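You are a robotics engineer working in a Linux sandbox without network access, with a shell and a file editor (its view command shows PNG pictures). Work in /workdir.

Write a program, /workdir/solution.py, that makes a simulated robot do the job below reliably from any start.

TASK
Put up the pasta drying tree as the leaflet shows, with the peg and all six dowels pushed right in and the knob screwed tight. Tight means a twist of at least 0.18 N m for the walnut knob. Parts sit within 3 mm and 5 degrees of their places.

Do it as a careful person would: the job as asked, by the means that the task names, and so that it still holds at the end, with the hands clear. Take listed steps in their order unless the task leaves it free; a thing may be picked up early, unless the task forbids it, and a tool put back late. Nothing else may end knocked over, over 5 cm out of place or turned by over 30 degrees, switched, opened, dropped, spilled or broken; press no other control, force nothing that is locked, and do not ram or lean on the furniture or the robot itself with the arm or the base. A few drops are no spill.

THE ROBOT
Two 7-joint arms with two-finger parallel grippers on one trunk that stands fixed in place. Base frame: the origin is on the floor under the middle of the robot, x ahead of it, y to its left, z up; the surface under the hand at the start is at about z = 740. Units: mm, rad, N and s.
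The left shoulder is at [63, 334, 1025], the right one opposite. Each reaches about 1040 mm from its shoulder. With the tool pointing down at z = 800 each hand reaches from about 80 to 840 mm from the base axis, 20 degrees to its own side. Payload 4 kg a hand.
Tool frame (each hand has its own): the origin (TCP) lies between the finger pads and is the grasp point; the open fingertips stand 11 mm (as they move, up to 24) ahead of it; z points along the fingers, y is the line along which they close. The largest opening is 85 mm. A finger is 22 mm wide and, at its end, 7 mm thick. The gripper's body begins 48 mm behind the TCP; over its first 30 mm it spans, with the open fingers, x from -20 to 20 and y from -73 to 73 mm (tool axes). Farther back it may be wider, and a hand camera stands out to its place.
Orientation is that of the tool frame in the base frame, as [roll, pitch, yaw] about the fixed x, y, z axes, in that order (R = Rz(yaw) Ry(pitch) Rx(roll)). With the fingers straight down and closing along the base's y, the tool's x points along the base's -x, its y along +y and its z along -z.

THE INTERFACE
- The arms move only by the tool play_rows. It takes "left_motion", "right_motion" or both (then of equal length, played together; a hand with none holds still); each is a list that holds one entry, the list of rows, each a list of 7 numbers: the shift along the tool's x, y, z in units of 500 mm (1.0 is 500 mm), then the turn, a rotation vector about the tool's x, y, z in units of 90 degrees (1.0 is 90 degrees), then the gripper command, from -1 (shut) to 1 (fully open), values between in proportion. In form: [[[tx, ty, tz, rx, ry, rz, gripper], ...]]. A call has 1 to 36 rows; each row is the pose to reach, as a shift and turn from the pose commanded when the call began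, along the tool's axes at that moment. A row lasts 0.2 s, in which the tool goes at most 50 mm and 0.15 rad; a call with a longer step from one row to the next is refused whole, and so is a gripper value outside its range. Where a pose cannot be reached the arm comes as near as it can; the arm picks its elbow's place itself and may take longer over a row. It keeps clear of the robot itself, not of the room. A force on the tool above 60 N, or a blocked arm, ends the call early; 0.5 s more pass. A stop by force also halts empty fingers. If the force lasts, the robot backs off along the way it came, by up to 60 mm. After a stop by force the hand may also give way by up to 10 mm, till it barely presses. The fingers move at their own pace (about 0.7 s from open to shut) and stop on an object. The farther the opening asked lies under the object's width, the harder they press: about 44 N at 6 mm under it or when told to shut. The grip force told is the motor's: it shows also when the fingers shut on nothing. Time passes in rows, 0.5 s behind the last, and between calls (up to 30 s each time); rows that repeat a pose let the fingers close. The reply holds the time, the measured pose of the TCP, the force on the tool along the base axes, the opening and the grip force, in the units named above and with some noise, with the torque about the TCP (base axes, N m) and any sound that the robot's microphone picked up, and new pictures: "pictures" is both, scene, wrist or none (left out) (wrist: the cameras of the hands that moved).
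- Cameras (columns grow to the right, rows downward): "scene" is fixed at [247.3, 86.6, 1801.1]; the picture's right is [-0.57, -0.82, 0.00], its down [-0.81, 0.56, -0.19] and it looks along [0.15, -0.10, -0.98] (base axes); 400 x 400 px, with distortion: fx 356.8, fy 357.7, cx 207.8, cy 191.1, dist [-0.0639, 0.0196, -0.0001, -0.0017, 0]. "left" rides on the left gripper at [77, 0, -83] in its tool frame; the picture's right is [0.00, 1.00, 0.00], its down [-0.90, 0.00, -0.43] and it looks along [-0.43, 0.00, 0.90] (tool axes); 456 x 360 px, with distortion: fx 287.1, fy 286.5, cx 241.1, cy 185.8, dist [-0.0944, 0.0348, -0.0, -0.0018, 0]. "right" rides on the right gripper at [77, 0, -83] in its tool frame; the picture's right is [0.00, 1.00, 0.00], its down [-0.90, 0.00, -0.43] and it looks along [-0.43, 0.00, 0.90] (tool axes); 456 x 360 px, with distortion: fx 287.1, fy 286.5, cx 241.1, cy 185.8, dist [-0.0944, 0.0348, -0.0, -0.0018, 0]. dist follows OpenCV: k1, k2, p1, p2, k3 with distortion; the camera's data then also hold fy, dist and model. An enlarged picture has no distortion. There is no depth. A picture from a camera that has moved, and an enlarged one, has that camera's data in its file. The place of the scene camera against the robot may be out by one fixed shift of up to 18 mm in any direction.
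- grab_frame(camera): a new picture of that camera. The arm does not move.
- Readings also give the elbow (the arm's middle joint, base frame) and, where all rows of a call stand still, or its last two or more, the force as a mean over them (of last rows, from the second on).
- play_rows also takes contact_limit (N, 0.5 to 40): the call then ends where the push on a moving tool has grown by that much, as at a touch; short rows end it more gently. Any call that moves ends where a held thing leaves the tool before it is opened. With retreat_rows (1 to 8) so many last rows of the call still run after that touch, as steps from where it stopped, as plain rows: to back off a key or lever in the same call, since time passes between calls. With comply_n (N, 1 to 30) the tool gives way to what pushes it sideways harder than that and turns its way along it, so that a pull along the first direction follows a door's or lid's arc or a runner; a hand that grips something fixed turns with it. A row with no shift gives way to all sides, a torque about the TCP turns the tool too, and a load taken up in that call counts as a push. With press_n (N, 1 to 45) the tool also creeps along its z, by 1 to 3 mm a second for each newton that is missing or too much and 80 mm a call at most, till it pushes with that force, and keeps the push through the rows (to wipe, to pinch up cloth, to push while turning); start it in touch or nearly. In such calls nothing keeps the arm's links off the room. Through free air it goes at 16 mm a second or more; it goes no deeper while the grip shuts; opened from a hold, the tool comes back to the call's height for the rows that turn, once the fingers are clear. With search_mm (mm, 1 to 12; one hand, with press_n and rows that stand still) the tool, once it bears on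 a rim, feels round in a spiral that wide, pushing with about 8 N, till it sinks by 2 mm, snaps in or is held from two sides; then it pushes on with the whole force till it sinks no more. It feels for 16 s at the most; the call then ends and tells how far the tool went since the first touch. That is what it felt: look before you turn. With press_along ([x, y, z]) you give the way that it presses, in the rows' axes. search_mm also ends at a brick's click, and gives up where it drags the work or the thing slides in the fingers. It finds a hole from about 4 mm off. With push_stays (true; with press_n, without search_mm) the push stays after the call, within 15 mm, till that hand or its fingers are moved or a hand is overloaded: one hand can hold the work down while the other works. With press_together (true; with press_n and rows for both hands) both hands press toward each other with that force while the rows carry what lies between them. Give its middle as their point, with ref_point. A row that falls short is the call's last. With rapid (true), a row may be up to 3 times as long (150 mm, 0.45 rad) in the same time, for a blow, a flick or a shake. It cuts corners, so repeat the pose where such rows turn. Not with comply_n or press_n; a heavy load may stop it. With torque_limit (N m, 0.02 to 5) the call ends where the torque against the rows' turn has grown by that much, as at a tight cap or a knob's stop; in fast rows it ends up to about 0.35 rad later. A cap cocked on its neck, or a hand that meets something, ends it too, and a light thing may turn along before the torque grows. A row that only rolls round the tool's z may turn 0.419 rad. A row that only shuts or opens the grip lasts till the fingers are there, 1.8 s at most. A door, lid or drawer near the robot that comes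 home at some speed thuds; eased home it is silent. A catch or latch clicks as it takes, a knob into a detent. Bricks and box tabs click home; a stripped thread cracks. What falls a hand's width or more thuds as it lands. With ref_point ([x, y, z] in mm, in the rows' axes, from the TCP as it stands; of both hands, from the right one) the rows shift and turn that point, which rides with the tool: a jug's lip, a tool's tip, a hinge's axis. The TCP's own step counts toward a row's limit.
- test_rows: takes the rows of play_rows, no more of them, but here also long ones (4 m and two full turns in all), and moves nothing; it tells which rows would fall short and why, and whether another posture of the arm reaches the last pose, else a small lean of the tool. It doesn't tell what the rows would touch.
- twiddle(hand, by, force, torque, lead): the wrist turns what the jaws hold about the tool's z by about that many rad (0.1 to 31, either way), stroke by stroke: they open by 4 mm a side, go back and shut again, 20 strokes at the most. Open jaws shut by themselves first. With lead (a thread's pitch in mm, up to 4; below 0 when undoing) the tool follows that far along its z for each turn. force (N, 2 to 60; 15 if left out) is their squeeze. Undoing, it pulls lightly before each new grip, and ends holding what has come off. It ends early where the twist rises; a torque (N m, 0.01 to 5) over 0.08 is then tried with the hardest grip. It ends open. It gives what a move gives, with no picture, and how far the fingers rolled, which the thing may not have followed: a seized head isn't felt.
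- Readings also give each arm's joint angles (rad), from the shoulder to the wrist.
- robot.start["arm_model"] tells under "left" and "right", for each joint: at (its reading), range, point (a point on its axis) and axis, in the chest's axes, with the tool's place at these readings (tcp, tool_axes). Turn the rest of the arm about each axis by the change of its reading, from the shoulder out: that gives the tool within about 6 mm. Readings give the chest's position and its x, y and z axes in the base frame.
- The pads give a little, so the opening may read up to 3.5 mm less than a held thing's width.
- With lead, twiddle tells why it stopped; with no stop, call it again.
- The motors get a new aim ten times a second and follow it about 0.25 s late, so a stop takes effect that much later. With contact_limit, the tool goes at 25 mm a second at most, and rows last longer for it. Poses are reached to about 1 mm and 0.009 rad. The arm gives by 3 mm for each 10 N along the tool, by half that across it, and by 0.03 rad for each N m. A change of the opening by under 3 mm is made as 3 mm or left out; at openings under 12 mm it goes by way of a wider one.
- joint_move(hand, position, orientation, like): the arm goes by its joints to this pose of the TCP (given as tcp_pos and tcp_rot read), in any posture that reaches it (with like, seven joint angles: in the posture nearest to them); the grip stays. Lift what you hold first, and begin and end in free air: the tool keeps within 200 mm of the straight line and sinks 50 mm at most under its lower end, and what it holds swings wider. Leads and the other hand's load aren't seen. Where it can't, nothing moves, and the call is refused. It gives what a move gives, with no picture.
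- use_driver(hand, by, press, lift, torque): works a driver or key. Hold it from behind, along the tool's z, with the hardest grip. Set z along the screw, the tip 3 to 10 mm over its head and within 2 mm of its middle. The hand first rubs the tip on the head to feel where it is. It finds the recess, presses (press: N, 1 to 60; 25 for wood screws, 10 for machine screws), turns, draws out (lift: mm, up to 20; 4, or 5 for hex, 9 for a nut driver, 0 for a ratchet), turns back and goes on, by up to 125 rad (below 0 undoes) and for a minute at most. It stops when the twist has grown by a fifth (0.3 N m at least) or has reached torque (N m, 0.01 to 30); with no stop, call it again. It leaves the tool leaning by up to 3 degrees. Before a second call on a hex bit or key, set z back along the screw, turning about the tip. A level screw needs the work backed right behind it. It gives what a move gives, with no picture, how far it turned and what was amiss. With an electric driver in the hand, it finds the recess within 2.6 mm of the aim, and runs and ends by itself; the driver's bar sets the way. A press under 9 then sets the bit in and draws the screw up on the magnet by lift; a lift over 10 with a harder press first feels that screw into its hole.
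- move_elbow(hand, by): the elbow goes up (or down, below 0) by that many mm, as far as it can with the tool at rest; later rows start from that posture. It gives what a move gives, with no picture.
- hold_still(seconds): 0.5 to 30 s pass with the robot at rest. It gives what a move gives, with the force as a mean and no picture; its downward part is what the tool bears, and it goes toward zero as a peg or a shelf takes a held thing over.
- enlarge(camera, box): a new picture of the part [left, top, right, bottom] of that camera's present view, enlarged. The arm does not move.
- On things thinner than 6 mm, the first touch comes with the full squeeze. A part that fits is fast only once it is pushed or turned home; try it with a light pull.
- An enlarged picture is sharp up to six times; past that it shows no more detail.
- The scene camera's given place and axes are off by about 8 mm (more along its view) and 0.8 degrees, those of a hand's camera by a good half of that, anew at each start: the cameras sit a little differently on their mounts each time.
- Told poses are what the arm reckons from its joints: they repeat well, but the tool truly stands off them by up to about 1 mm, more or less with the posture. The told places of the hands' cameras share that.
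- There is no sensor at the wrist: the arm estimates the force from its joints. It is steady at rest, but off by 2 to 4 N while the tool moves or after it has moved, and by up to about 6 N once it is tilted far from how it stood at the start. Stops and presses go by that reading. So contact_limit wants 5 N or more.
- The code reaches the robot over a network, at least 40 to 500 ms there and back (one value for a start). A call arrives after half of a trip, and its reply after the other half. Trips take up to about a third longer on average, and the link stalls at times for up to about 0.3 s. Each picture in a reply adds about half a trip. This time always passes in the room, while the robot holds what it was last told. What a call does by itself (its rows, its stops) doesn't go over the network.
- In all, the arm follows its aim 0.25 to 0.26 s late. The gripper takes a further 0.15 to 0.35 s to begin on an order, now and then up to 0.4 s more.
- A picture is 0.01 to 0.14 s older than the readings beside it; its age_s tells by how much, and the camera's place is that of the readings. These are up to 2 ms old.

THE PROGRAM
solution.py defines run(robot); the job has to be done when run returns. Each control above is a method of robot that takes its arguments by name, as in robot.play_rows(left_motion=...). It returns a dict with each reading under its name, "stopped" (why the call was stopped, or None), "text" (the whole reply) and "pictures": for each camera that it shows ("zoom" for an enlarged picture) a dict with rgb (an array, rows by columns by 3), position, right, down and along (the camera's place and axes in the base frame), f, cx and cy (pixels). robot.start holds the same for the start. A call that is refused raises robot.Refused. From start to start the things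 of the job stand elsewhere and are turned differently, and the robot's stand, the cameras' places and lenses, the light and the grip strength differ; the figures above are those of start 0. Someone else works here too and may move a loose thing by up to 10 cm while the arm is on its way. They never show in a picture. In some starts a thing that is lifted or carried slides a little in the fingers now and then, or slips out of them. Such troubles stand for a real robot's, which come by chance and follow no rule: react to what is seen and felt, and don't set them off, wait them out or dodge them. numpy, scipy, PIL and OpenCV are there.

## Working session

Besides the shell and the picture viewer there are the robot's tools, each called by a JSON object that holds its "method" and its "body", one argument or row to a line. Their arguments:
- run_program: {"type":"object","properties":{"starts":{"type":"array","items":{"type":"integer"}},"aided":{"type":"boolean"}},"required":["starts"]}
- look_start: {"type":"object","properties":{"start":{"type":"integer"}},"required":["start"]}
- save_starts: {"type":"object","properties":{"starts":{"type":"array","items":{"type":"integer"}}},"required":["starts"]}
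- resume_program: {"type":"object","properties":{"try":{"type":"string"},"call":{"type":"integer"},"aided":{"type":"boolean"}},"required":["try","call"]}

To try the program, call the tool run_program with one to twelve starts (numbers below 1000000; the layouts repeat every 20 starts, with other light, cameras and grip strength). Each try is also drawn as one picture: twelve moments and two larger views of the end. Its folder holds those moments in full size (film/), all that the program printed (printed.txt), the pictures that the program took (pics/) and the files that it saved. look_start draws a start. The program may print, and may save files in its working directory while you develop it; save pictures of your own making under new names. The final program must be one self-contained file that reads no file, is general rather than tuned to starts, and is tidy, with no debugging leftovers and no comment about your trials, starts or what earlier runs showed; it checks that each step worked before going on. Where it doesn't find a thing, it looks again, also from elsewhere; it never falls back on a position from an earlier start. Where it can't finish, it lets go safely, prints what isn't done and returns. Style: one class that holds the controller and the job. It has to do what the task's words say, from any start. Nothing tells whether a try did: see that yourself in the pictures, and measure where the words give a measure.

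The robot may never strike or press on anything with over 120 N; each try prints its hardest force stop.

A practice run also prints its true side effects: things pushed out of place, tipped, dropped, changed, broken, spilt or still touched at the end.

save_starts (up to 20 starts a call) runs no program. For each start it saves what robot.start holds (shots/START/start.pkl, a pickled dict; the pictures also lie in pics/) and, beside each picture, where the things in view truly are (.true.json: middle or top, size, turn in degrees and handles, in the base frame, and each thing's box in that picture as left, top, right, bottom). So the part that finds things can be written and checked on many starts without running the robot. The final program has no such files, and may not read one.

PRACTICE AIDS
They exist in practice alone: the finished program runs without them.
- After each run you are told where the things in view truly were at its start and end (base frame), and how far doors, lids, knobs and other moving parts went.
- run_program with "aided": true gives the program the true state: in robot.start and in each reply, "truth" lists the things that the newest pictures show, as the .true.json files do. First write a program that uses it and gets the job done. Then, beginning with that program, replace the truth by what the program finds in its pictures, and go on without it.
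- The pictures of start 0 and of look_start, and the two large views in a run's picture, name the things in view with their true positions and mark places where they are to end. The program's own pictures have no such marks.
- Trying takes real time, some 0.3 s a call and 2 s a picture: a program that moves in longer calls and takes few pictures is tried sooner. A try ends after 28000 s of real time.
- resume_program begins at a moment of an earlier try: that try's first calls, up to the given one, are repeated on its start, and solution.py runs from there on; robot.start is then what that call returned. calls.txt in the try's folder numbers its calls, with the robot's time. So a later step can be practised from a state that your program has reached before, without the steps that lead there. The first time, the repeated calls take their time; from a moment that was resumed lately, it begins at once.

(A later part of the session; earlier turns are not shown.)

```bash
cd /workdir && sed -n 1,420p src/b_job.py
```

```text
# ---------------------------------------------------------------- the job

OTHER = {"left": "right", "right": "left"}
PARK = {"left": shift(290, 420, 1130) @ facing(120), "right": shift(290, -440, 1130) @ facing(-120)}
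LOOKOUTS = {hand: [shift(x, y, 1110) @ facing(heading, tilt) for x, y, heading, tilt in places] for hand, places in {
    "left": [(480, 330, 90, -14), (540, 230, 180, -28), (390, 250, 180, -14), (500, 180, 90, -14),
             (520, 420, 90, -14), (480, -20, 90, -14), (470, 330, 0, -12)],
    "right": [(390, -170, 180, -14), (540, -170, 180, -28), (450, -60, 0, -12), (560, -330, -90, -14),
              (400, -360, 180, -14), (500, -20, -90, -14), (450, -320, 0, -12)]}.items()}
RISES = sorted(((a, b) for a in (0, 50, 120, 200, 300) for b in (0, 50, 120, 200, 300)), key=sum)
TRUNK = ball_chain((-30, 0, 600), (-30, 0, 1100), 150)
STACK = ["foot", "post", "peg", "head", "knob"]
DOWELS = [f"dowel {k}" for k in range(1, 7)]
ON_TABLE = [3, 3, 0.7, 0.004, 0.004, 0.1]
IN_FINGERS = [2.5, 0.6, 2.5, 0.008, 0.06, 0.008]
TREE_SPOT, PEG_HEADING, DOWEL_SIDE = np.array([470.0, -10.0]), 115.0, 105.0
KNOB_TWIST = 0.27
GOOD_FIT = 0.4


def kind(name):
    return PARTS[name.split()[0]]


class DryingTree:
    """The controller and the job. A step that goes wrong raises RuntimeError, and is then tried anew."""

    def __init__(self, robot):
        self.robot, self.reading = robot, robot.start
        self.lens, self.mount, self.table_tone = {}, {}, {}
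        for hand in SIDE:
            picture = robot.start["pictures"][hand]
            axes = Rotation.from_matrix(np.c_[picture["right"], picture["down"], picture["along"]]).as_matrix()
            self.mount[hand] = inv(self.tool(hand)) @ frame(picture["position"], axes)
            self.lens[hand] = picture["f"], np.array([picture["cx"], picture["cy"]])
        self.asked = {hand: 85.0 for hand in SIDE}
        self.load = {hand: None for hand in SIDE}
        self.where, self.doubts = {}, {}
        self.tree = []
        self.backdrop = cKDTree([[2000.0, 0, 0]])
        self.way_out = {}
        self.upset = False

    # ------------------------------------------------------------ readings and plain moves

    def tool(self, hand):
        axes = Rotation.from_euler("xyz", self.reading[f"{hand}_tcp_rot"]).as_matrix()
        return frame(self.reading[f"{hand}_tcp_pos"], axes)

    def joints(self, hand):
        return np.array(self.reading[f"{hand}_joint angles"])

    def opening(self, hand):
        return self.reading[f"{hand}_opening"]

    def force(self, hand):
        return np.array(self.reading[f"{hand}_wrist_force"])

    def order(self, control, **arguments):
        """Makes a call, keeps track of what the hands carry, and tells why the call stopped early, if it did."""
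        self.reading = getattr(self.robot, control)(**arguments)
        for hand, load in self.load.items():
            if load:
                self.where[load.name] = self.tool(hand) @ load.pose
                if self.opening(hand) < 0.5 * load.width:
                    self.load[hand] = None
                    del self.where[load.name]
                    raise RuntimeError(f"the {load.name} has left the fingers")
        return self.reading["stopped"]

    def play(self, hand, rows, **options):
        """Plays rows of shifts (mm) and turns (rad) in the tool's axes."""
        rows = np.c_[np.array(rows) / ([500] * 3 + [np.pi / 2] * 3), [self.asked[hand] / 42.5 - 1] * len(rows)]
        return self.order("play_rows", **{f"{hand}_motion": [rows.tolist()]}, **options)

    def glide(self, hand, pose, step=25.0, **options):
        """Goes straight to a pose."""
        change = inv(self.tool(hand)) @ pose
        row = np.r_[change[:3, 3], rotvec(change)]
        count = min(35, int(max(norm(row[:3]) / step, norm(row[3:]) / 0.1)) + 1)
        return self.play(hand, np.minimum(np.arange(1, count + 2) / count, 1)[:, None] * row, **options)

    def set_fingers(self, hand, opening):
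        self.asked[hand] = min(opening, 85.0)
        self.play(hand, np.zeros((2, 6)))

    # ------------------------------------------------------------ planned moves

    def wall(self):
        """How far to the left the arm may go."""
        return max(590, self.where["rest"][1, 3] + 300 if "rest" in self.where else 0)

    def posture(self, hand, pose, near=None):
        """The most comfortable joint angles for a pose, with their cost; None if it is out of reach."""
        found = []
        for swivel in range(-15, 80, 10):
            for joints, elbow in inverse(hand, pose, swivel):
                strain = np.clip(0.5 - (JOINT_RANGE - abs(joints)), 0, None)
                if strain.max() < 0.42:
                    cost = (((swivel - 25) / 60) ** 2 + 8 * strain @ strain + 5 * max(0.7 - abs(joints[3]), 0)
                            + 3 * max(0.4 - abs(joints[5]), 0) + max(elbow[1] + 100 - self.wall(), 0) / 10
                            + 1.5 * max(abs(joints[4]) - 1.5, 0))
                    cost += 0 if near is None else 0.5 * ((joints - near) ** 2).sum()
                    found.append(Record(joints=joints, cost=cost))
        return min(found, key=lambda p: p.cost, default=None)

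    def arm_balls(self, hand, joints, opening, tool=None):
        reckoned, elbow, wrist = forward(hand, joints)
        tool, balls = reckoned if tool is None else tool, hand_balls(opening)
        balls[:, :3] = moved(tool, balls[:, :3])
        balls = [balls, ball_chain((shoulder(hand) + elbow) / 2, elbow, 58), ball_chain(elbow, wrist, 52)]
        if self.load[hand]:
            skin = moved(tool @ self.load[hand].pose, kind(self.load[hand].name).skin)
            balls.append(np.c_[skin, np.zeros(len(skin))])
        return np.vstack(balls)

    def room(self, hand, bodies, skip=()):
        """The clearance of each of these sets of balls from all that is known, up to 60 mm."""
        balls = np.vstack(bodies)
        points, radii = balls[:, :3], balls[:, 3]
        gaps = np.min([points[:, 2] - TABLE, self.wall() - points[:, 1], 1000 - points[:, 0]], 0)
        clouds = [(EYE, self.backdrop)]
        carried = self.load[hand].name if self.load[hand] else None
        clouds += [(pose, kind(name).cloud) for name, pose in self.where.items() if name not in (carried, *skip)]
        for pose, cloud in clouds:
            gaps = np.minimum(gaps, cloud.query(moved(inv(pose), points), distance_upper_bound=120)[0])
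        other = OTHER[hand]
        near = np.vstack([TRUNK, self.arm_balls(other, self.joints(other), self.opening(other), self.tool(other))])
        gaps = np.minimum(gaps, (cdist(points, near[:, :3]) - near[:, 3]).min(1)) - radii
        return np.minimum(np.minimum.reduceat(gaps, np.cumsum([0] + [len(b) for b in bodies[:-1]])), 60)

    def burden(self, hand, poses, opening, skip=()):
        """How awkward these poses are for an arm; infinite if one is out of reach or touches something."""
        first = self.posture(hand, poses[0])
        postures = [first] + [first and self.posture(hand, pose, first.joints) for pose in poses[1:]]
        if None in postures:
            return np.inf
        room = self.room(hand, [self.arm_balls(hand, p.joints, opening) for p in postures], skip)
        return np.inf if room.min() < 0.5 else np.mean([p.cost for p in postures]) + 3 / room.min()

    def slack(self, hand, postures):
        """By how much a path through these joint angles keeps its distance; the ends may be closer."""
        bodies, error = [], self.tool(hand)[:3, 3] - forward(hand, postures[0])[0][:3, 3]
        for a, b in zip(postures[:-1], postures[1:]):
            leg = np.linspace(a, b, int(abs(b - a).max() / 0.07) + 6)
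            tools = [frame(e) @ forward(hand, joints)[0] for joints, e in zip(leg, np.linspace(error, 0, len(leg)))]
            heights, error = np.array(tools)[:, 2, 3], 0 * error
            if heights.min() < heights[[0, -1]].min() - 40:
                return -np.inf
            bodies += [self.arm_balls(hand, joints, self.opening(hand), tool) for joints, tool in zip(leg, tools)]
        room = self.room(hand, bodies)
        track = np.array([body[0, :3] for body in bodies])
        from_ends = [room[k] - 3 + 0.12 * norm(track - track[k], axis=1) for k in (0, -1)]
        return (room - np.min([*from_ends, 0 * room + 22], 0)).min()

    def routes(self, hand, pose):
        """Free ways to a pose, as lists of stops with their joint angles, the plainest first."""
        start, goal, spare = self.tool(hand), self.posture(hand, pose), []
        routes = [[shift(z=a) @ start] * (a > 0) + [shift(z=b) @ pose] * (b > 0) + [pose] for a, b in RISES]
        lifted = [route for route in routes if len(route) == 3]
        routes += [[a, between(a, b, 0.5), b, c] for a, b, c in lifted] + [[a, PARK[hand], b, c] for a, b, c in lifted]
        for route in routes if goal else []:
            postures = [self.posture(hand, stop, goal.joints if gap(stop, pose)[1] < 1 else self.joints(hand))
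                        for stop in route[:-1]] + [goal]
            if None not in postures and all(abs(p.joints[3]) > 0.62 for p in postures[:-1]):
                postures = [self.joints(hand)] + [p.joints for p in postures]
                stops = [(stop if joints is b else forward(hand, joints)[0], joints)
                         for a, b, stop in zip(postures, postures[1:], route) for joints in stages(hand, a, b)]
                slack = self.slack(hand, postures)
                if slack >= 0 and len(stops) == len(route):
                    yield stops
                elif slack > -8:
                    spare.append((len(stops) - min(slack, 0), stops))
        if goal and min(start[2, 3], pose[2, 3]) > 1090 and not self.load[hand]:
            yield [(pose, goal.joints)]
        yield from (stops for _, stops in sorted(spare, key=lambda option: option[0]))

    def jump(self, hand, pose, joints, splits=2):
        """Moves by the joints, in shorter stages if need be; tells whether the arm agreed to."""
        try:
            stopped = self.order("joint_move", hand=hand, position=pose[:3, 3].tolist(), like=joints.tolist(),
                                 orientation=Rotation.from_matrix(pose[:3, :3]).as_euler("xyz").tolist())
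        except self.robot.Refused:
            halfway = (self.joints(hand) + joints) / 2
            return (splits > 0 and self.slack(hand, [self.joints(hand), joints]) > -8
                    and self.jump(hand, forward(hand, halfway)[0], halfway, splits - 1)
                    and self.jump(hand, pose, joints, splits - 1))
        if stopped:
            raise RuntimeError(f"the {hand} hand was stopped on its way: {stopped}")
        return True

    def travel(self, hand, pose):
        """Goes to a pose by the joints, over whatever is in the way."""
        for _ in range(4):
            start = self.tool(hand)
            if max(gap(start, pose)) < 2:
                return
            for route in islice(self.routes(hand, pose), 12):
                if all(self.jump(hand, *stop) for stop in route):
                    return
                if max(gap(start, self.tool(hand))) > 2:
                    break
            else:
                break
        raise RuntimeError(f"the {hand} hand finds no free way")

    def park(self, hand):
        self.travel(hand, PARK[hand])

    # ------------------------------------------------------------ seeing

    def look(self, hand, points=None):
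        """A picture of a hand's camera, enlarged on these points."""
        self.order("hold_still", seconds=0.5)
        tool, size = self.tool(hand), np.array([WIDTH, HEIGHT])
        view = Record(hand=hand, tool=tool, camera=tool @ self.mount[hand], f=self.lens[hand][0],
                      centre=self.lens[hand][1], fingers=placed(fingers(self.opening(hand)), tool))
        box = np.r_[0, 0, size]
        if points is not None:
            uv = np.clip(pixels(view, points), 0, size)
            span = np.clip(((np.ptp(uv, axis=0) + 24) / size).max(), 0.2, 1) * size
            corner = np.clip((uv.min(0) + uv.max(0) - span) / 2, 0, size - span)
            box = np.r_[corner, corner + span]
        picture = self.robot.enlarge(camera=hand, box=box.round().astype(int).tolist())["pictures"]["zoom"]
        rgb = np.zeros((HEIGHT, WIDTH, 3), np.float32)
        rgb[:picture["rgb"].shape[0], :picture["rgb"].shape[1]] = picture["rgb"][:HEIGHT, :WIDTH]
        view.f, view.centre = picture["f"], np.array([picture["cx"], picture["cy"]])
        view.smooth, view.tones = cv2.GaussianBlur(rgb, (0, 0), 0.7), tones(rgb)
        view.blind = grown(silhouette(view, view.fingers), 11)
        if hand not in self.table_tone:
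            ground = on_level(view, np.dstack(np.meshgrid(range(WIDTH), range(HEIGHT))), TABLE)
            self.table_tone[hand] = np.median(view.tones[~view.blind & (abs(ground[..., 0] - 500) < 140)], 0)
        view.tones -= self.table_tone[hand]
        return view

    def body(self, name):
        return placed(kind(name).shape, self.where[name])

    def surroundings(self, name, view):
        """What may hide a part in a view."""
        other = OTHER[view.hand]
        near = [n for n, pose in self.where.items()
                if n not in (name, "rest") and (n in self.tree or any(x and x.name == n for x in self.load.values()))]
        return [self.body(n) for n in near] + [placed(fingers(self.opening(other)), self.tool(other))]

    def refit(self, name, view, spread, pivot, starts=None):
        """Measures a part anew, near where it is thought to be; tells whether it was there."""
        found = max((fit(kind(name).shape, [view], start, spread, pivot, self.surroundings(name, view))
                     for start in starts or [self.where[name]]), key=lambda result: result.support)
        if found.score > GOOD_FIT:
            self.where[name] = found.pose
        return found.score > GOOD_FIT

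    def middle(self, name):
        return moved(self.where[name], kind(name).middle)

    def sightings(self, view, name):
        """The patches of a picture that look like a loose part, each with its likely poses."""
        part, found = kind(name), []
        rest = material(view, "wood") & name.startswith("dowel")
        ground = material(view, "table") | material(view, "marble") | view.blind | rest
        tree = silhouette(view, [s for n in self.tree[1:] if name != "foot" for s in self.body(n)])
        for strictness in (0, 1, -1):
            for blob in blobs(view, material(view, part.colour, strictness), TABLE + 16):
                if (blob.whole and part.length[0] < blob.length < part.length[1]
                        and part.width[0] < blob.width < part.width[1]
                        and self.backdrop.query(blob.middle)[0] > 25 and tree[blob.patch].mean() < 0.3
                        and all(norm(blob.middle - other.middle) > 12 for other in found)):
                    around = grown(blob.patch, 15) & ~grown(blob.patch, 7)
                    blob.guesses = guesses(view, blob, part, TABLE + 16 * (rest[around].mean() > 0.15))
                    if ground[around].mean() > 0.6 and blob.guesses[0].overlap > 0.5:
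                        found.append(blob)
        return sorted(found, key=lambda blob: -blob.guesses[0].overlap)

    def note_backdrop(self, view):
        """Takes pale things at the back, such as the leaflet, for walls that lean away from their near edges."""
        for blob in blobs(view, material(view, "marble"), TABLE):
            if blob.length > 200 or not blob.whole and blob.edge[:, 0].max() > 820:
                edge = blob.edge[(blob.edge[:, 0] > 600) & (blob.edge[:, 0] < 1000)]
                strips = edge[:, 1] // 12
                near = [edge[strips == strip][edge[strips == strip, 0].argmin()] for strip in set(strips)]
                wall = [(x + 0.45 * h, y, TABLE + h) for x, y in near for h in range(0, 290, 12)]
                self.backdrop = cKDTree(np.vstack([self.backdrop.data, *wall]))

    def note_parts(self, view, names):
        """Notes roughly where these loose parts lie; tells which of them were seen."""
        seen = set()
        for group in {name.split()[0] for name in names}:
            wanted = sorted(name for name in names if name.startswith(group))
            others = [self.middle(n) for n in self.where if n.startswith(group) and n not in wanted + self.tree]
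            found = [b for b in self.sightings(view, group) if all(norm((b.middle - m)[:2]) > 20 for m in others)]
            for name, blob in zip(wanted, found):
                self.where[name] = blob.guesses[0].pose
                self.doubts[name] = [guess.pose for guess in blob.guesses[1:3]]
                seen.add(name)
        return seen

    def tour(self, hand, near=None):
        """Pictures from one lookout after another; if a point is given, those that look towards it come first."""
        def distance(lookout):
            return 0 if near is None else norm(moved(lookout @ self.mount[hand], [0, 0, 450])[:2] - near[:2])

        self.set_fingers(hand, 85)
        for lookout in sorted(LOOKOUTS[hand], key=distance):
            if next(self.routes(hand, lookout), None):
                self.travel(hand, lookout)
                yield self.look(hand)

    def search(self, hand, names, near=None):
        """Looks from one place after another till these loose parts are seen, and forgets those that are not."""
        missing = {name for name in names if name not in self.tree}
        for count, view in enumerate(self.tour(hand, near) if missing else []):
            if not self.tree:
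                self.note_backdrop(view)
            missing -= self.note_parts(view, missing)
            if not missing and (count or near is not None):
                break
        self.where = {name: pose for name, pose in self.where.items() if name not in missing}

    def survey(self):
        for hand, names in (("left", ["rest", *DOWELS]), ("right", STACK)):
            self.search(hand, names)
            self.park(hand)

    def find(self, hand, name):
        """Looks for a part that is not where it was."""
        last = name if name in self.where else "foot"
        self.search(hand, ["rest", *DOWELS] if name in DOWELS else [name],
                    self.middle(last) if last in self.where else None)
        if name not in self.where:
            raise RuntimeError(f"the {name} is not to be seen")

    def viewpoint(self, hand, target, heading, tilt, distance):
        """The tool's pose that puts a point in the middle of the picture."""
        camera = facing(heading, tilt) @ self.mount[hand]
        return frame(target - distance * camera[:3, 2] - camera[:3, 3], facing(heading, tilt))

    def measure(self, hand, name):
        """Measures a loose part that is in view, roughly where it is thought to be."""
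        part, middle = kind(name), self.middle(name)
        view = self.look(hand, np.vstack([extent(self.body(name)) + d for d in ([12, 12, 0], [-12, -12, 0])]))
        starts = [self.where[name], *self.doubts.pop(name, [])]
        for blob in self.sightings(view, name):
            if norm((blob.middle - middle)[:2]) < 18:
                starts += [guess.pose for guess in blob.guesses[:3]]
        if name == "post":
            starts = [start @ roll for start in starts for roll in SIXTHS[:3]]
        if name == "head":
            starts += [starts[0] @ turn("z", angle) for angle in (15, 30, 45)]
        return self.refit(name, view, ON_TABLE, frame(middle), starts) and self.coloured(name, view)

    def coloured(self, name, view):
        """Whether the picture has the part's colour where the part is thought to be."""
        drawn = (silhouette(view, self.body(name)) > 0) & ~view.blind
        return drawn.any() and material(view, kind(name).colour, -1)[drawn].mean() > 0.4

    def measure_foot(self, view, spread):
        """Measures the bare foot in a view, with any heading; tells whether it was there."""
        pose = self.where["foot"]
        pose = fit(FOOT[:1], [view], pose, [spread, spread, spread, 0.008, 0.008, 0.001], pose).pose
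        starts = [pose @ turn("z", angle) for angle in (0, 15, -15, 30)]
        found = max((fit(FOOT[:4], [view], start, [1.5, 1.5, 2, 0.01, 0.01, 0.12], start @ shift(z=26))
                     for start in starts), key=lambda result: result.support)
        self.where["foot"] = found.pose
        return found.score > 0.6

    def calibrate(self, hand):
        """Looks at the foot from several sides. That gives the camera's true place on the hand, and the
        foot's pose with the way of its cross hole."""
        if "foot" not in self.where:
            self.find(hand, "foot")
        sights = []
        for heading, tilts in ((10, (15, 0)), (-70, (15, 0)), (-160, (-40, -25)), (-240, (5, -15, -30))):
            poses = [self.viewpoint(hand, self.middle("foot"), -heading * SIDE[hand], t, 240) for t in tilts]
            poses = [pose for pose in poses if self.burden(hand, [shift(z=-15) @ pose], 85) < np.inf]
            if poses:
                self.travel(hand, poses[0])
                view = self.look(hand, extent(self.body("foot")))
                if not self.measure_foot(view, 9):
                    del self.where["foot"]
                    raise RuntimeError("the foot is not where it was seen")
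                sights.append((view, self.where["foot"]))

        def misfit(x):
            socket = shift(x[6], x[7], TABLE + 40) @ turn("z", x[8])
            errors = [inv(socket) @ view.camera @ twist(x[:6]) @ inv(view.camera) @ pose @ shift(z=40)
                      for view, pose in sights]
            return np.concatenate([x[:3] / 25, x[3:6] * 40] + [np.r_[e[:3, 3], 100 * rotvec(e)] for e in errors])

        last = sights[-1][1]
        sights = [(view, pose @ min(SIXTHS, key=lambda s: gap(pose @ s, last)[1])) for view, pose in sights]
        solved = least_squares(misfit, np.r_[np.zeros(6), last[:2, 3], bearing(last[:3, 0])])
        if len(sights) < 3 or abs(solved.fun[6:]).max() > 1.3:
            raise RuntimeError("the views of the foot disagree")
        hole = max(SIXTHS[:3], key=lambda s: sum(
            fit(FOOT, [view], pose @ s, [0.2, 0.2, 0.2, 0.002, 0.002, 0.005], pose).support for view, pose in sights))
        self.mount[hand] = self.mount[hand] @ twist(solved.x[:6])
        self.where["foot"] = shift(*solved.x[6:8], TABLE) @ turn("z", solved.x[8]) @ hole

    def move_tree(self, change):
        for name in self.tree:
            self.where[name] = change @ self.where[name]

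    def refit_tree(self, name, view, spread, pivot):
        """Measures one part of the tree anew; the others go with it."""
        before = self.where[name]
        if not self.refit(name, view, spread, frame(pivot)):
            raise RuntimeError(f"the {name} is not where it was")
        self.where[name], change = before, self.where[name] @ inv(before)
        self.move_tree(change)

    def find_tree(self):
        """Measures the tree anew, wherever it stands and however it is turned."""
        for view in self.tour("right", self.middle("foot")):
            for blob in self.sightings(view, "foot"):
                self.move_tree(frame(blob.guesses[0].pose[:3, 3] - self.where["foot"][:3, 3]))
            poses = [self.viewpoint("right", self.middle("foot") + 25 * UP, heading, tilt, 260)
                     for heading in range(0, 360, 30) for tilt in (0, 15)]
            self.travel("right", min(poses, key=lambda pose: self.burden("right", [pose], 85)))
            view, before = self.look("right", extent(self.body("foot"))), self.where["foot"]
```

```bash
cd /workdir && sed -n 420,820p src/b_job.py
```

```text
            view, before = self.look("right", extent(self.body("foot"))), self.where["foot"]
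            shape = [s for name in self.tree for s in placed(self.body(name), inv(before))]
            pose = fit(FOOT[:1], [view], before, [8, 8, 1, 0.004, 0.004, 0.001], before).pose
            found = max((fit(shape, [view], pose @ turn("z", angle), [1, 1, 0.7, 0.003, 0.003, 0.1], pose)
                         for angle in range(0, 360, 15)),
                        key=lambda result: result.support - gap(result.pose, before)[1] / 100)
            if found.score > GOOD_FIT:
                self.move_tree(shift(*found.pose[:2, 3], TABLE) @ turn("z", bearing(found.pose[:3, 0])) @ inv(before))
                return
        raise RuntimeError("the foot is not to be seen")

    # ------------------------------------------------------------ handling

    def pick(self, hand, name, ends):
        """Takes a loose part with a grip that also suits one of its end poses."""
        for _ in range(5):
            if name not in self.where:
                self.find(hand, name)
            hold = self.choose_grip(hand, name, ends)
            if not hold:
                raise RuntimeError(f"there is no way to grip the {name}")
            self.set_fingers(hand, hold.opening)
            self.travel(hand, shift(z=60) @ self.where[name] @ hold.pose)
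            if not self.measure(hand, name):
                self.find(hand, name)
                continue
            hold = self.choose_grip(hand, name, ends, near=self.tool(hand))
            if hold and gap(self.tool(hand), self.where[name] @ hold.pose)[1] < 25 and self.take(hand, name, hold):
                return
        raise RuntimeError(f"the {name} could not be taken")

    def take(self, hand, name, hold):
        """Comes down on a part, makes sure that it is still there, grips it and lifts it; tells whether that worked."""
        goal = self.where[name] @ hold.pose
        self.asked[hand], self.way_out[hand] = hold.opening, shift(z=45) @ goal
        self.glide(hand, shift(z=45) @ goal)
        self.glide(hand, goal, step=5, contact_limit=8)
        if gap(self.tool(hand), goal)[0] < 4:
            view = self.look(hand, extent(self.body(name)))
            if (self.refit(name, view, [1, 1, 0.7, 0.004, 0.004, 0.015], frame(self.middle(name)))
                    and self.coloured(name, view)):
                origin = self.where[name]
                if gap(self.tool(hand), origin @ hold.pose)[0] > 0.8:
                    self.glide(hand, origin @ hold.pose)
                self.set_fingers(hand, 0)
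                if -4.5 < self.opening(hand) - hold.width < 2:
                    self.load[hand] = Record(name=name, pose=inv(self.tool(hand)) @ origin, width=hold.width,
                                             origin=origin)
                else:
                    self.set_fingers(hand, hold.opening)
        self.glide(hand, shift(z=30 if self.load[hand] else 60) @ self.tool(hand))
        del self.way_out[hand]
        return self.load[hand] is not None

    def choose_grip(self, hand, name, ends, near=None):
        options = []
        for twin in [EYE, FLIP] if name in DOWELS else [EYE]:
            pose = self.where[name] @ twin
            for hold in kind(name).grips:
                tool = pose @ hold.pose
                if abs(tool[2, 1]) < 0.15 and tool[2, 2] < -0.5:
                    cost = min(self.burden(hand, [end @ hold.pose], hold.width, [name, *self.tree]) for end in ends)
                    cost += 0 if near is None else gap(tool, near)[1] / 30
                    for play in (20, 11):
                        options.append((cost + self.burden(hand, [tool, shift(z=60) @ tool], hold.width + play, [name])
                                        + 6 / play, pose, Record(**vars(hold), opening=hold.width + play)))
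        cost, pose, hold = min(options, key=lambda option: option[0], default=(np.inf, None, None))
        if cost < np.inf:
            self.where[name] = pose
            return hold

    def regard(self, hand, view):
        """Measures how the held part sits in the fingers."""
        load = self.load[hand]
        pivot = view.tool @ shift(z=fingertip(load.width) - 10)
        if not (self.refit(load.name, view, IN_FINGERS, pivot)
                or self.refit(load.name, view, 4 * np.array(IN_FINGERS), pivot)):
            raise RuntimeError(f"the {load.name} is not to be seen in the fingers")
        load.pose = inv(view.tool) @ self.where[load.name]

    def let_go(self, hand):
        """Opens the fingers and draws them back."""
        width, self.load[hand] = self.opening(hand), None
        self.way_out[hand] = self.tool(hand) @ shift(z=-45)
        self.set_fingers(hand, width + 16)
        self.glide(hand, self.way_out.pop(hand))

    def put_down(self, hand, pose):
        goal = pose @ inv(self.load[hand].pose)
        if gap(self.tool(hand), shift(z=25) @ goal)[0] > 8 or self.posture(hand, goal) is None:
            self.travel(hand, shift(z=25) @ goal)
        self.glide(hand, shift(z=12) @ goal)
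        self.glide(hand, shift(z=-0.5) @ goal, step=3, contact_limit=10)
        self.let_go(hand)

    def hold_tree(self, hand, pose, width):
        """Comes along the fingers to this pose on the tree and grips it."""
        self.way_out[hand] = pose @ shift(z=-45)
        self.glide(hand, pose @ shift(z=-35))
        self.glide(hand, pose, step=5, contact_limit=8)
        if gap(self.tool(hand), pose)[0] < 4:
            self.set_fingers(hand, 0)
        if not -4.5 < self.opening(hand) - width < 2.5:
            raise RuntimeError(f"the {hand} hand has no hold on the tree")

    def free_hands(self):
        """Takes the hands out of the work, puts back what they carry, and parks them."""
        for hand in SIDE:
            if hand in self.way_out:
                if not self.load[hand]:
                    self.set_fingers(hand, self.opening(hand) + 16)
                self.glide(hand, self.way_out.pop(hand), step=5, contact_limit=25)
        for hand in SIDE:
            if self.load[hand]:
                self.put_down(hand, self.load[hand].origin)
            self.park(hand)

    # ------------------------------------------------------------ joining

    def mouths(self, name):
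        """The frames of the holes that a part may go into, on its host; z is the way in."""
        if name == "post":
            return "foot", [half @ shift(z=66) @ FLIP for half in HALVES]
        if name == "peg":
            return "foot", [half @ shift(-15.5, 0, 47) @ ACROSS for half in HALVES]
        if name == "head":
            return "post", [sixth @ shift(z=215.5) @ FLIP for sixth in SIXTHS]
        if name == "knob":
            return "head", [sixth @ shift(z=38) @ FLIP for sixth in SIXTHS]
        faces = [sixth @ shift(-29, 0, 13) @ ACROSS for sixth in SIXTHS]
        return "head", [min(faces, key=lambda f: abs(wrapped(bearing(-(self.where["head"] @ f)[:3, 2]) - DOWEL_SIDE)))]

    def seats(self, name):
        host, mouths = self.mouths(name)
        return [self.where[host] @ mouth @ shift(z=kind(name).depth) @ inv(kind(name).lead) for mouth in mouths]

    def hole(self, joint):
        return self.where[joint.host] @ joint.mouth

    def depth(self, joint):
        return (inv(self.hole(joint)) @ self.where[joint.name] @ kind(joint.name).lead)[2, 3]

    def inserted(self, joint, depth):
        """The tool's pose that holds the part in line with its hole, at this depth."""
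        return self.hole(joint) @ shift(z=depth) @ inv(self.load[joint.hand].pose @ kind(joint.name).lead)

    def watch(self, joint, back):
        """Measures the held part and its hole in one picture, which reaches so far back from the mouth."""
        hole = self.hole(joint)
        view = self.look(joint.hand, moved(hole, [(x, y, z) for x in (-24, 24) for y in (-24, 24) for z in (-back, 30)]))
        self.regard(joint.hand, view)
        self.refit_tree(joint.host, view, [1.5, 1.5, 1, 0.006, 0.006, 0.03], hole[:3, 3])

    def line_up(self, hand, name, standoff, aside=0.0):
        """Takes a part and holds it in line with its hole, looking at both from a little aside."""
        self.pick(hand, name, self.seats(name))
        host, mouths = self.mouths(name)
        joint = min((Record(hand=hand, name=name, host=host, mouth=mouth) for mouth in mouths), key=lambda j: self.burden(
            hand, [self.inserted(j, -standoff), self.inserted(j, kind(name).depth)], self.load[hand].width, self.tree))
        self.travel(hand, self.inserted(joint, -standoff - 15) @ shift(x=-aside))
        for _ in range(4):
            self.glide(hand, self.inserted(joint, -standoff) @ shift(x=-aside))
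            self.watch(joint, standoff + 40)
            distance, angle = gap(self.tool(hand), self.inserted(joint, -standoff) @ shift(x=-aside))
            if distance < 3 and angle < 2:
                self.glide(hand, self.inserted(joint, -standoff))
                self.way_out[hand] = self.inserted(joint, -standoff - 15)
                return joint
        raise RuntimeError(f"the {name} does not come in line")

    def press(self, joint, force, rows=np.zeros((4, 6))):
        way = self.tool(joint.hand)[:3, :3].T @ self.hole(joint)[:3, 2]
        self.play(joint.hand, rows, press_n=force, press_along=way.tolist())

    def push_in(self, joint, forces):
        """Pushes the held part into its hole, harder and harder, till it is seen to be home."""
        home = kind(joint.name).depth
        self.glide(joint.hand, self.inserted(joint, home + 2), step=3, contact_limit=forces[0] + 4)
        for force in forces:
            self.press(joint, force)
            self.watch(joint, 50)
            if self.depth(joint) > home - 0.8 or self.depth(joint) < 4:
                break
        depth = self.depth(joint)
        self.press(joint, 1, np.zeros((8, 6)))
        if depth < home - 1.5:
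            raise RuntimeError(f"the {joint.name} does not go right in")
        self.joined(joint)
        self.let_go(joint.hand)

    def joined(self, joint):
        self.load[joint.hand] = None
        self.where[joint.name] = self.hole(joint) @ shift(z=kind(joint.name).depth) @ inv(kind(joint.name).lead)
        self.tree.append(joint.name)

    def squeeze(self, force):
        """Presses the hands towards each other."""
        rows = [[[0] * 6 + [-1]] * 6]
        if self.order("play_rows", left_motion=rows, right_motion=rows, press_n=force, press_together=True,
                      ref_point=[0, 0, 0]):
            raise RuntimeError(f"the hands were stopped: {self.reading['stopped']}")

    def squeeze_in(self, joint, depth, force, limit):
        """Presses a dowel, now so deep, into the held head till it sinks no more or the force is at its limit."""
        def span():
            return (self.tool("right") - self.tool("left"))[:3, 3] @ self.hole(joint)[:3, 2]

        home, start, before = kind(joint.name).depth, span() + depth, self.tool("right")
        for _ in range(14):
            self.squeeze(force)
            last, depth = depth, start - span()
            if depth > home + 6 or last > home + 0.5 and depth - last < 1.5:
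                break
            if depth - last < 1 or depth > home + 0.5:
                if force >= limit:
                    break
                force = min(force + 3, limit)
        self.squeeze(1)
        self.move_tree(frame((self.tool("right") - before)[:3, 3] * [1, 1, 0]))

    def dowel_depth(self, joint):
        """Measures how deep a dowel sits, from where its outer end and the head are in one picture."""
        view = self.look("left", np.vstack([extent(self.body(name)) for name in (joint.name, "head")]))
        self.refit_tree("head", view, [2, 2, 0.7, 0.006, 0.006, 0.02], self.middle("head"))
        starts = [self.hole(joint) @ shift(z=depth - 75) for depth in (19, 13, 7)]
        if not self.refit(joint.name, view, [0.15, 0.15, 3, 0.02, 0.02, 0.001], self.hole(joint), starts):
            raise RuntimeError(f"the {joint.name} is not to be seen in the head")
        return self.depth(joint)

    def push_by_end(self, joint):
        """Pushes a dowel that sits in its hole further in, with the shut fingers against its end."""
        hole, end = self.hole(joint), moved(self.where[joint.name], [0, 0, -75])
        sag, heading = hole[2, 3] - end[2], bearing(hole[:3, 2])
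        touch = grip(frame(end - 11 * hole[:3, 2]), heading, 0, 0, 9).pose
        back, on = frame(-15 * hole[:3, 2]), frame(5 * hole[:3, 2])
        self.set_fingers("left", 0)
        self.travel("left", back @ touch)
        self.way_out["left"] = back @ touch
        self.glide("left", on @ touch, step=2, contact_limit=6)
        self.press(joint, 5, np.outer([0.25, 0.5, 0.75, 1, 1], [0, 0, -sag, 0, 0, 0]))
        self.squeeze_in(joint, self.depth(joint), 21, 42)
        self.glide("left", back @ self.tool("left"))
        del self.way_out["left"]

    # ------------------------------------------------------------ the steps

    def set_foot(self):
        """Sets the foot where both hands can work on it, with its cross hole towards the right hand."""
        here = self.where["foot"]
        spots = TREE_SPOT + np.mgrid[-60:180:15, -120:121:15].reshape(2, -1).T
        spots = np.vstack([here[:2, 3], spots])
        others = np.vstack([moved(pose, kind(n).skin) for n, pose in self.where.items() if n != "foot"])
        clear = cdist(spots, others[:, :2]).min(1) - 80
        behind = self.backdrop.query(np.c_[spots, 0 * clear + TABLE + 229])[0]
        cost = (np.clip(norm(spots - TREE_SPOT, axis=1) - 50, 0, None) + 0.2 * norm(spots - here[:2, 3], axis=1)
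                + 3 * np.clip(45 - clear, 0, None) + 3 * np.clip(210 - behind, 0, None) + 1e3 * (clear < 15))
        cost[0] -= 15
        ends = [shift(*spots[cost.argmin()], TABLE) @ turn("z", PEG_HEADING) @ half for half in HALVES]
        if any(gap(here, end)[0] < 20 and gap(here, end)[1] < 15 for end in ends):
            return
        self.pick("right", "foot", ends)
        tool = inv(self.load["right"].pose)
        self.put_down("right", min(ends, key=lambda end: self.burden("right", [end @ tool], 31)
                                   + gap(end, self.where["foot"])[1] / 200))

    def fit_post(self):
        self.push_in(self.line_up("right", "post", 10), (6, 12, 18))

    def fit_peg(self):
        """Pushes the peg in with the right hand while the left holds the post."""
        side = bearing(self.where["foot"][:3, 0])
        side += 180 * (abs(wrapped(side - PEG_HEADING)) > 90)
        holds = [grip(frame(self.middle("foot") + 79 * UP), side + a, -70, 22, 13).pose for a in (-30, 30)]
        hold = min(holds, key=lambda p: self.burden("left", [p, p @ shift(z=-60)], 40, self.tree))
        self.set_fingers("left", 46)
        self.travel("left", hold @ shift(z=-60))
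        hold = inv(self.where["foot"]) @ hold
        view = self.look("left", extent(self.body("foot")))
        self.refit_tree("foot", view, [2, 2, 0.7, 0.004, 0.004, 0.04], self.middle("foot"))
        self.hold_tree("left", self.where["foot"] @ hold, 22)
        self.push_in(self.line_up("right", "peg", 8), (14, 19, 24, 30, 36))
        self.let_go("left")
        self.park("left")

    def fit_head(self):
        self.push_in(self.line_up("right", "head", 20, 38), (6, 12, 18))

    def fit_knob(self):
        """Sets the knob on the stud and screws it down till the twist has risen well past the one asked."""
        joint = self.line_up("right", "knob", 10, 20)
        self.glide("right", self.inserted(joint, 12), step=2, contact_limit=6)
        if self.depth(joint) < 2:
            raise RuntimeError("the knob does not go on the stud")
        self.press(joint, 2)
        self.joined(joint)
        for _ in range(5):
            stopped = self.order("twiddle", hand="right", by=12, force=15, torque=KNOB_TWIST, lead=1.0)
            if stopped and "torque asked" in stopped:
                break
        else:
            raise RuntimeError("the knob does not come tight")
        self.let_go("right")
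        self.refit("knob", self.look("right", extent(self.body("knob") + self.body("head"))),
                   [1, 1, 2, 0.01, 0.01, 0.001], frame(self.middle("knob")))

    def present_face(self):
        """Holds the head by two corners with the right hand, and turns the tree clockwise till an empty hole
        looks to the left. The turn goes a little too far and back, which centres the post in its socket."""
        def angle(sixth):
            return (DOWEL_SIDE - bearing(-(self.where["head"] @ sixth)[:3, 0]) - 20) % -360 + 20

        taken = [self.middle(name) for name in self.tree if name in DOWELS]
        face = max((s for s in SIXTHS if all(norm(moved(self.where["head"] @ s, [-85, 0, 13]) - m) > 40 for m in taken)),
                   key=angle)
        hold = grip(face @ shift(z=9), 240, 0, 67, 0).pose
        self.set_fingers("right", 85)
        self.travel("right", shift(z=45) @ self.where["head"] @ hold)
        view = self.look("right", extent(self.body("head")))
        self.refit_tree("head", view, [3, 3, 0.7, 0.004, 0.004, 0.06], self.middle("head"))
        self.hold_tree("right", self.where["head"] @ hold, 67)
        before, total = self.tool("right"), -np.radians(angle(face))
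        if abs(total) > 0.1:
            rolls = np.r_[np.linspace(0, total + 0.045 * np.sign(total), int(abs(total) / 0.1) + 2)[1:], total, total]
            self.play("right", np.outer(np.insert(rolls, -2, [rolls[-3]] * 2), [0, 0, 0, 0, 0, 1]))
            self.move_tree(self.tool("right") @ inv(before))
            self.way_out["right"] = self.tool("right") @ shift(z=-45)

    def next_dowel(self):
        """Of the loose dowels that can be gripped, the one nearest to the tree."""
        loose = [name for name in DOWELS if name not in self.tree]
        known = sorted((n for n in loose if n in self.where), key=lambda n: norm(self.middle(n) - self.middle("foot")))
        return next((n for n in known if self.choose_grip("left", n, self.seats(n))), (known + loose)[0])

    def fit_dowel(self):
        """Pushes a dowel in with the left hand while the right holds the head against it."""
        self.present_face()
        name = self.next_dowel()
        joint = self.line_up("left", name, 8)
        self.glide("left", self.inserted(joint, 20), step=2, contact_limit=6)
        if self.depth(joint) < 3:
            raise RuntimeError(f"the {name} does not go into its hole")
        self.squeeze_in(joint, self.depth(joint), 12, 0.6 * self.reading["left_gripper_force"])
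        self.joined(joint)
        self.let_go("left")
        viewpoint = self.tool("left")
        for pushes_left in (2, 1, 0):
            if self.dowel_depth(joint) > kind(name).depth - 1:
                break
            if not pushes_left:
                raise RuntimeError(f"the {name} does not go right in")
            self.push_by_end(joint)
            self.set_fingers("left", 26)
            self.travel("left", viewpoint)
        self.glide("left", frame(40 * UP - 90 * self.hole(joint)[:3, 2]) @ viewpoint)
        self.let_go("right")

    def attempt(self, step, *arguments):
        """Tries a step till it works. After a mishap the hands are freed and everything is looked for anew."""
        for _ in range(4):
            try:
                if self.upset:
                    self.free_hands()
                    if self.tree:
                        self.find_tree()
                    self.survey()
                    self.upset = False
                return step(*arguments)
            except (RuntimeError, self.robot.Refused) as mishap:
                print(f"Mishap: {mishap}")
                self.upset = True
        raise RuntimeError("it does not work")

    def begin(self):
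        for hand in SIDE:
            self.glide(hand, shift(z=1120 - self.tool(hand)[2, 3]) @ self.tool(hand))
        self.survey()

    def fit_foot(self):
        self.calibrate("right")
        self.set_foot()
        self.park("right")
        self.calibrate("left")
        self.park("left")
        self.tree.append("foot")

    def work(self):
        if not self.tree:
            self.attempt(self.begin)
        for name in STACK:
            while name not in self.tree:
                self.attempt(getattr(self, "fit_" + name))
        while any(name not in self.tree for name in DOWELS):
            self.attempt(self.fit_dowel)
        self.free_hands()


def run(robot):
    DryingTree(robot).work()
```

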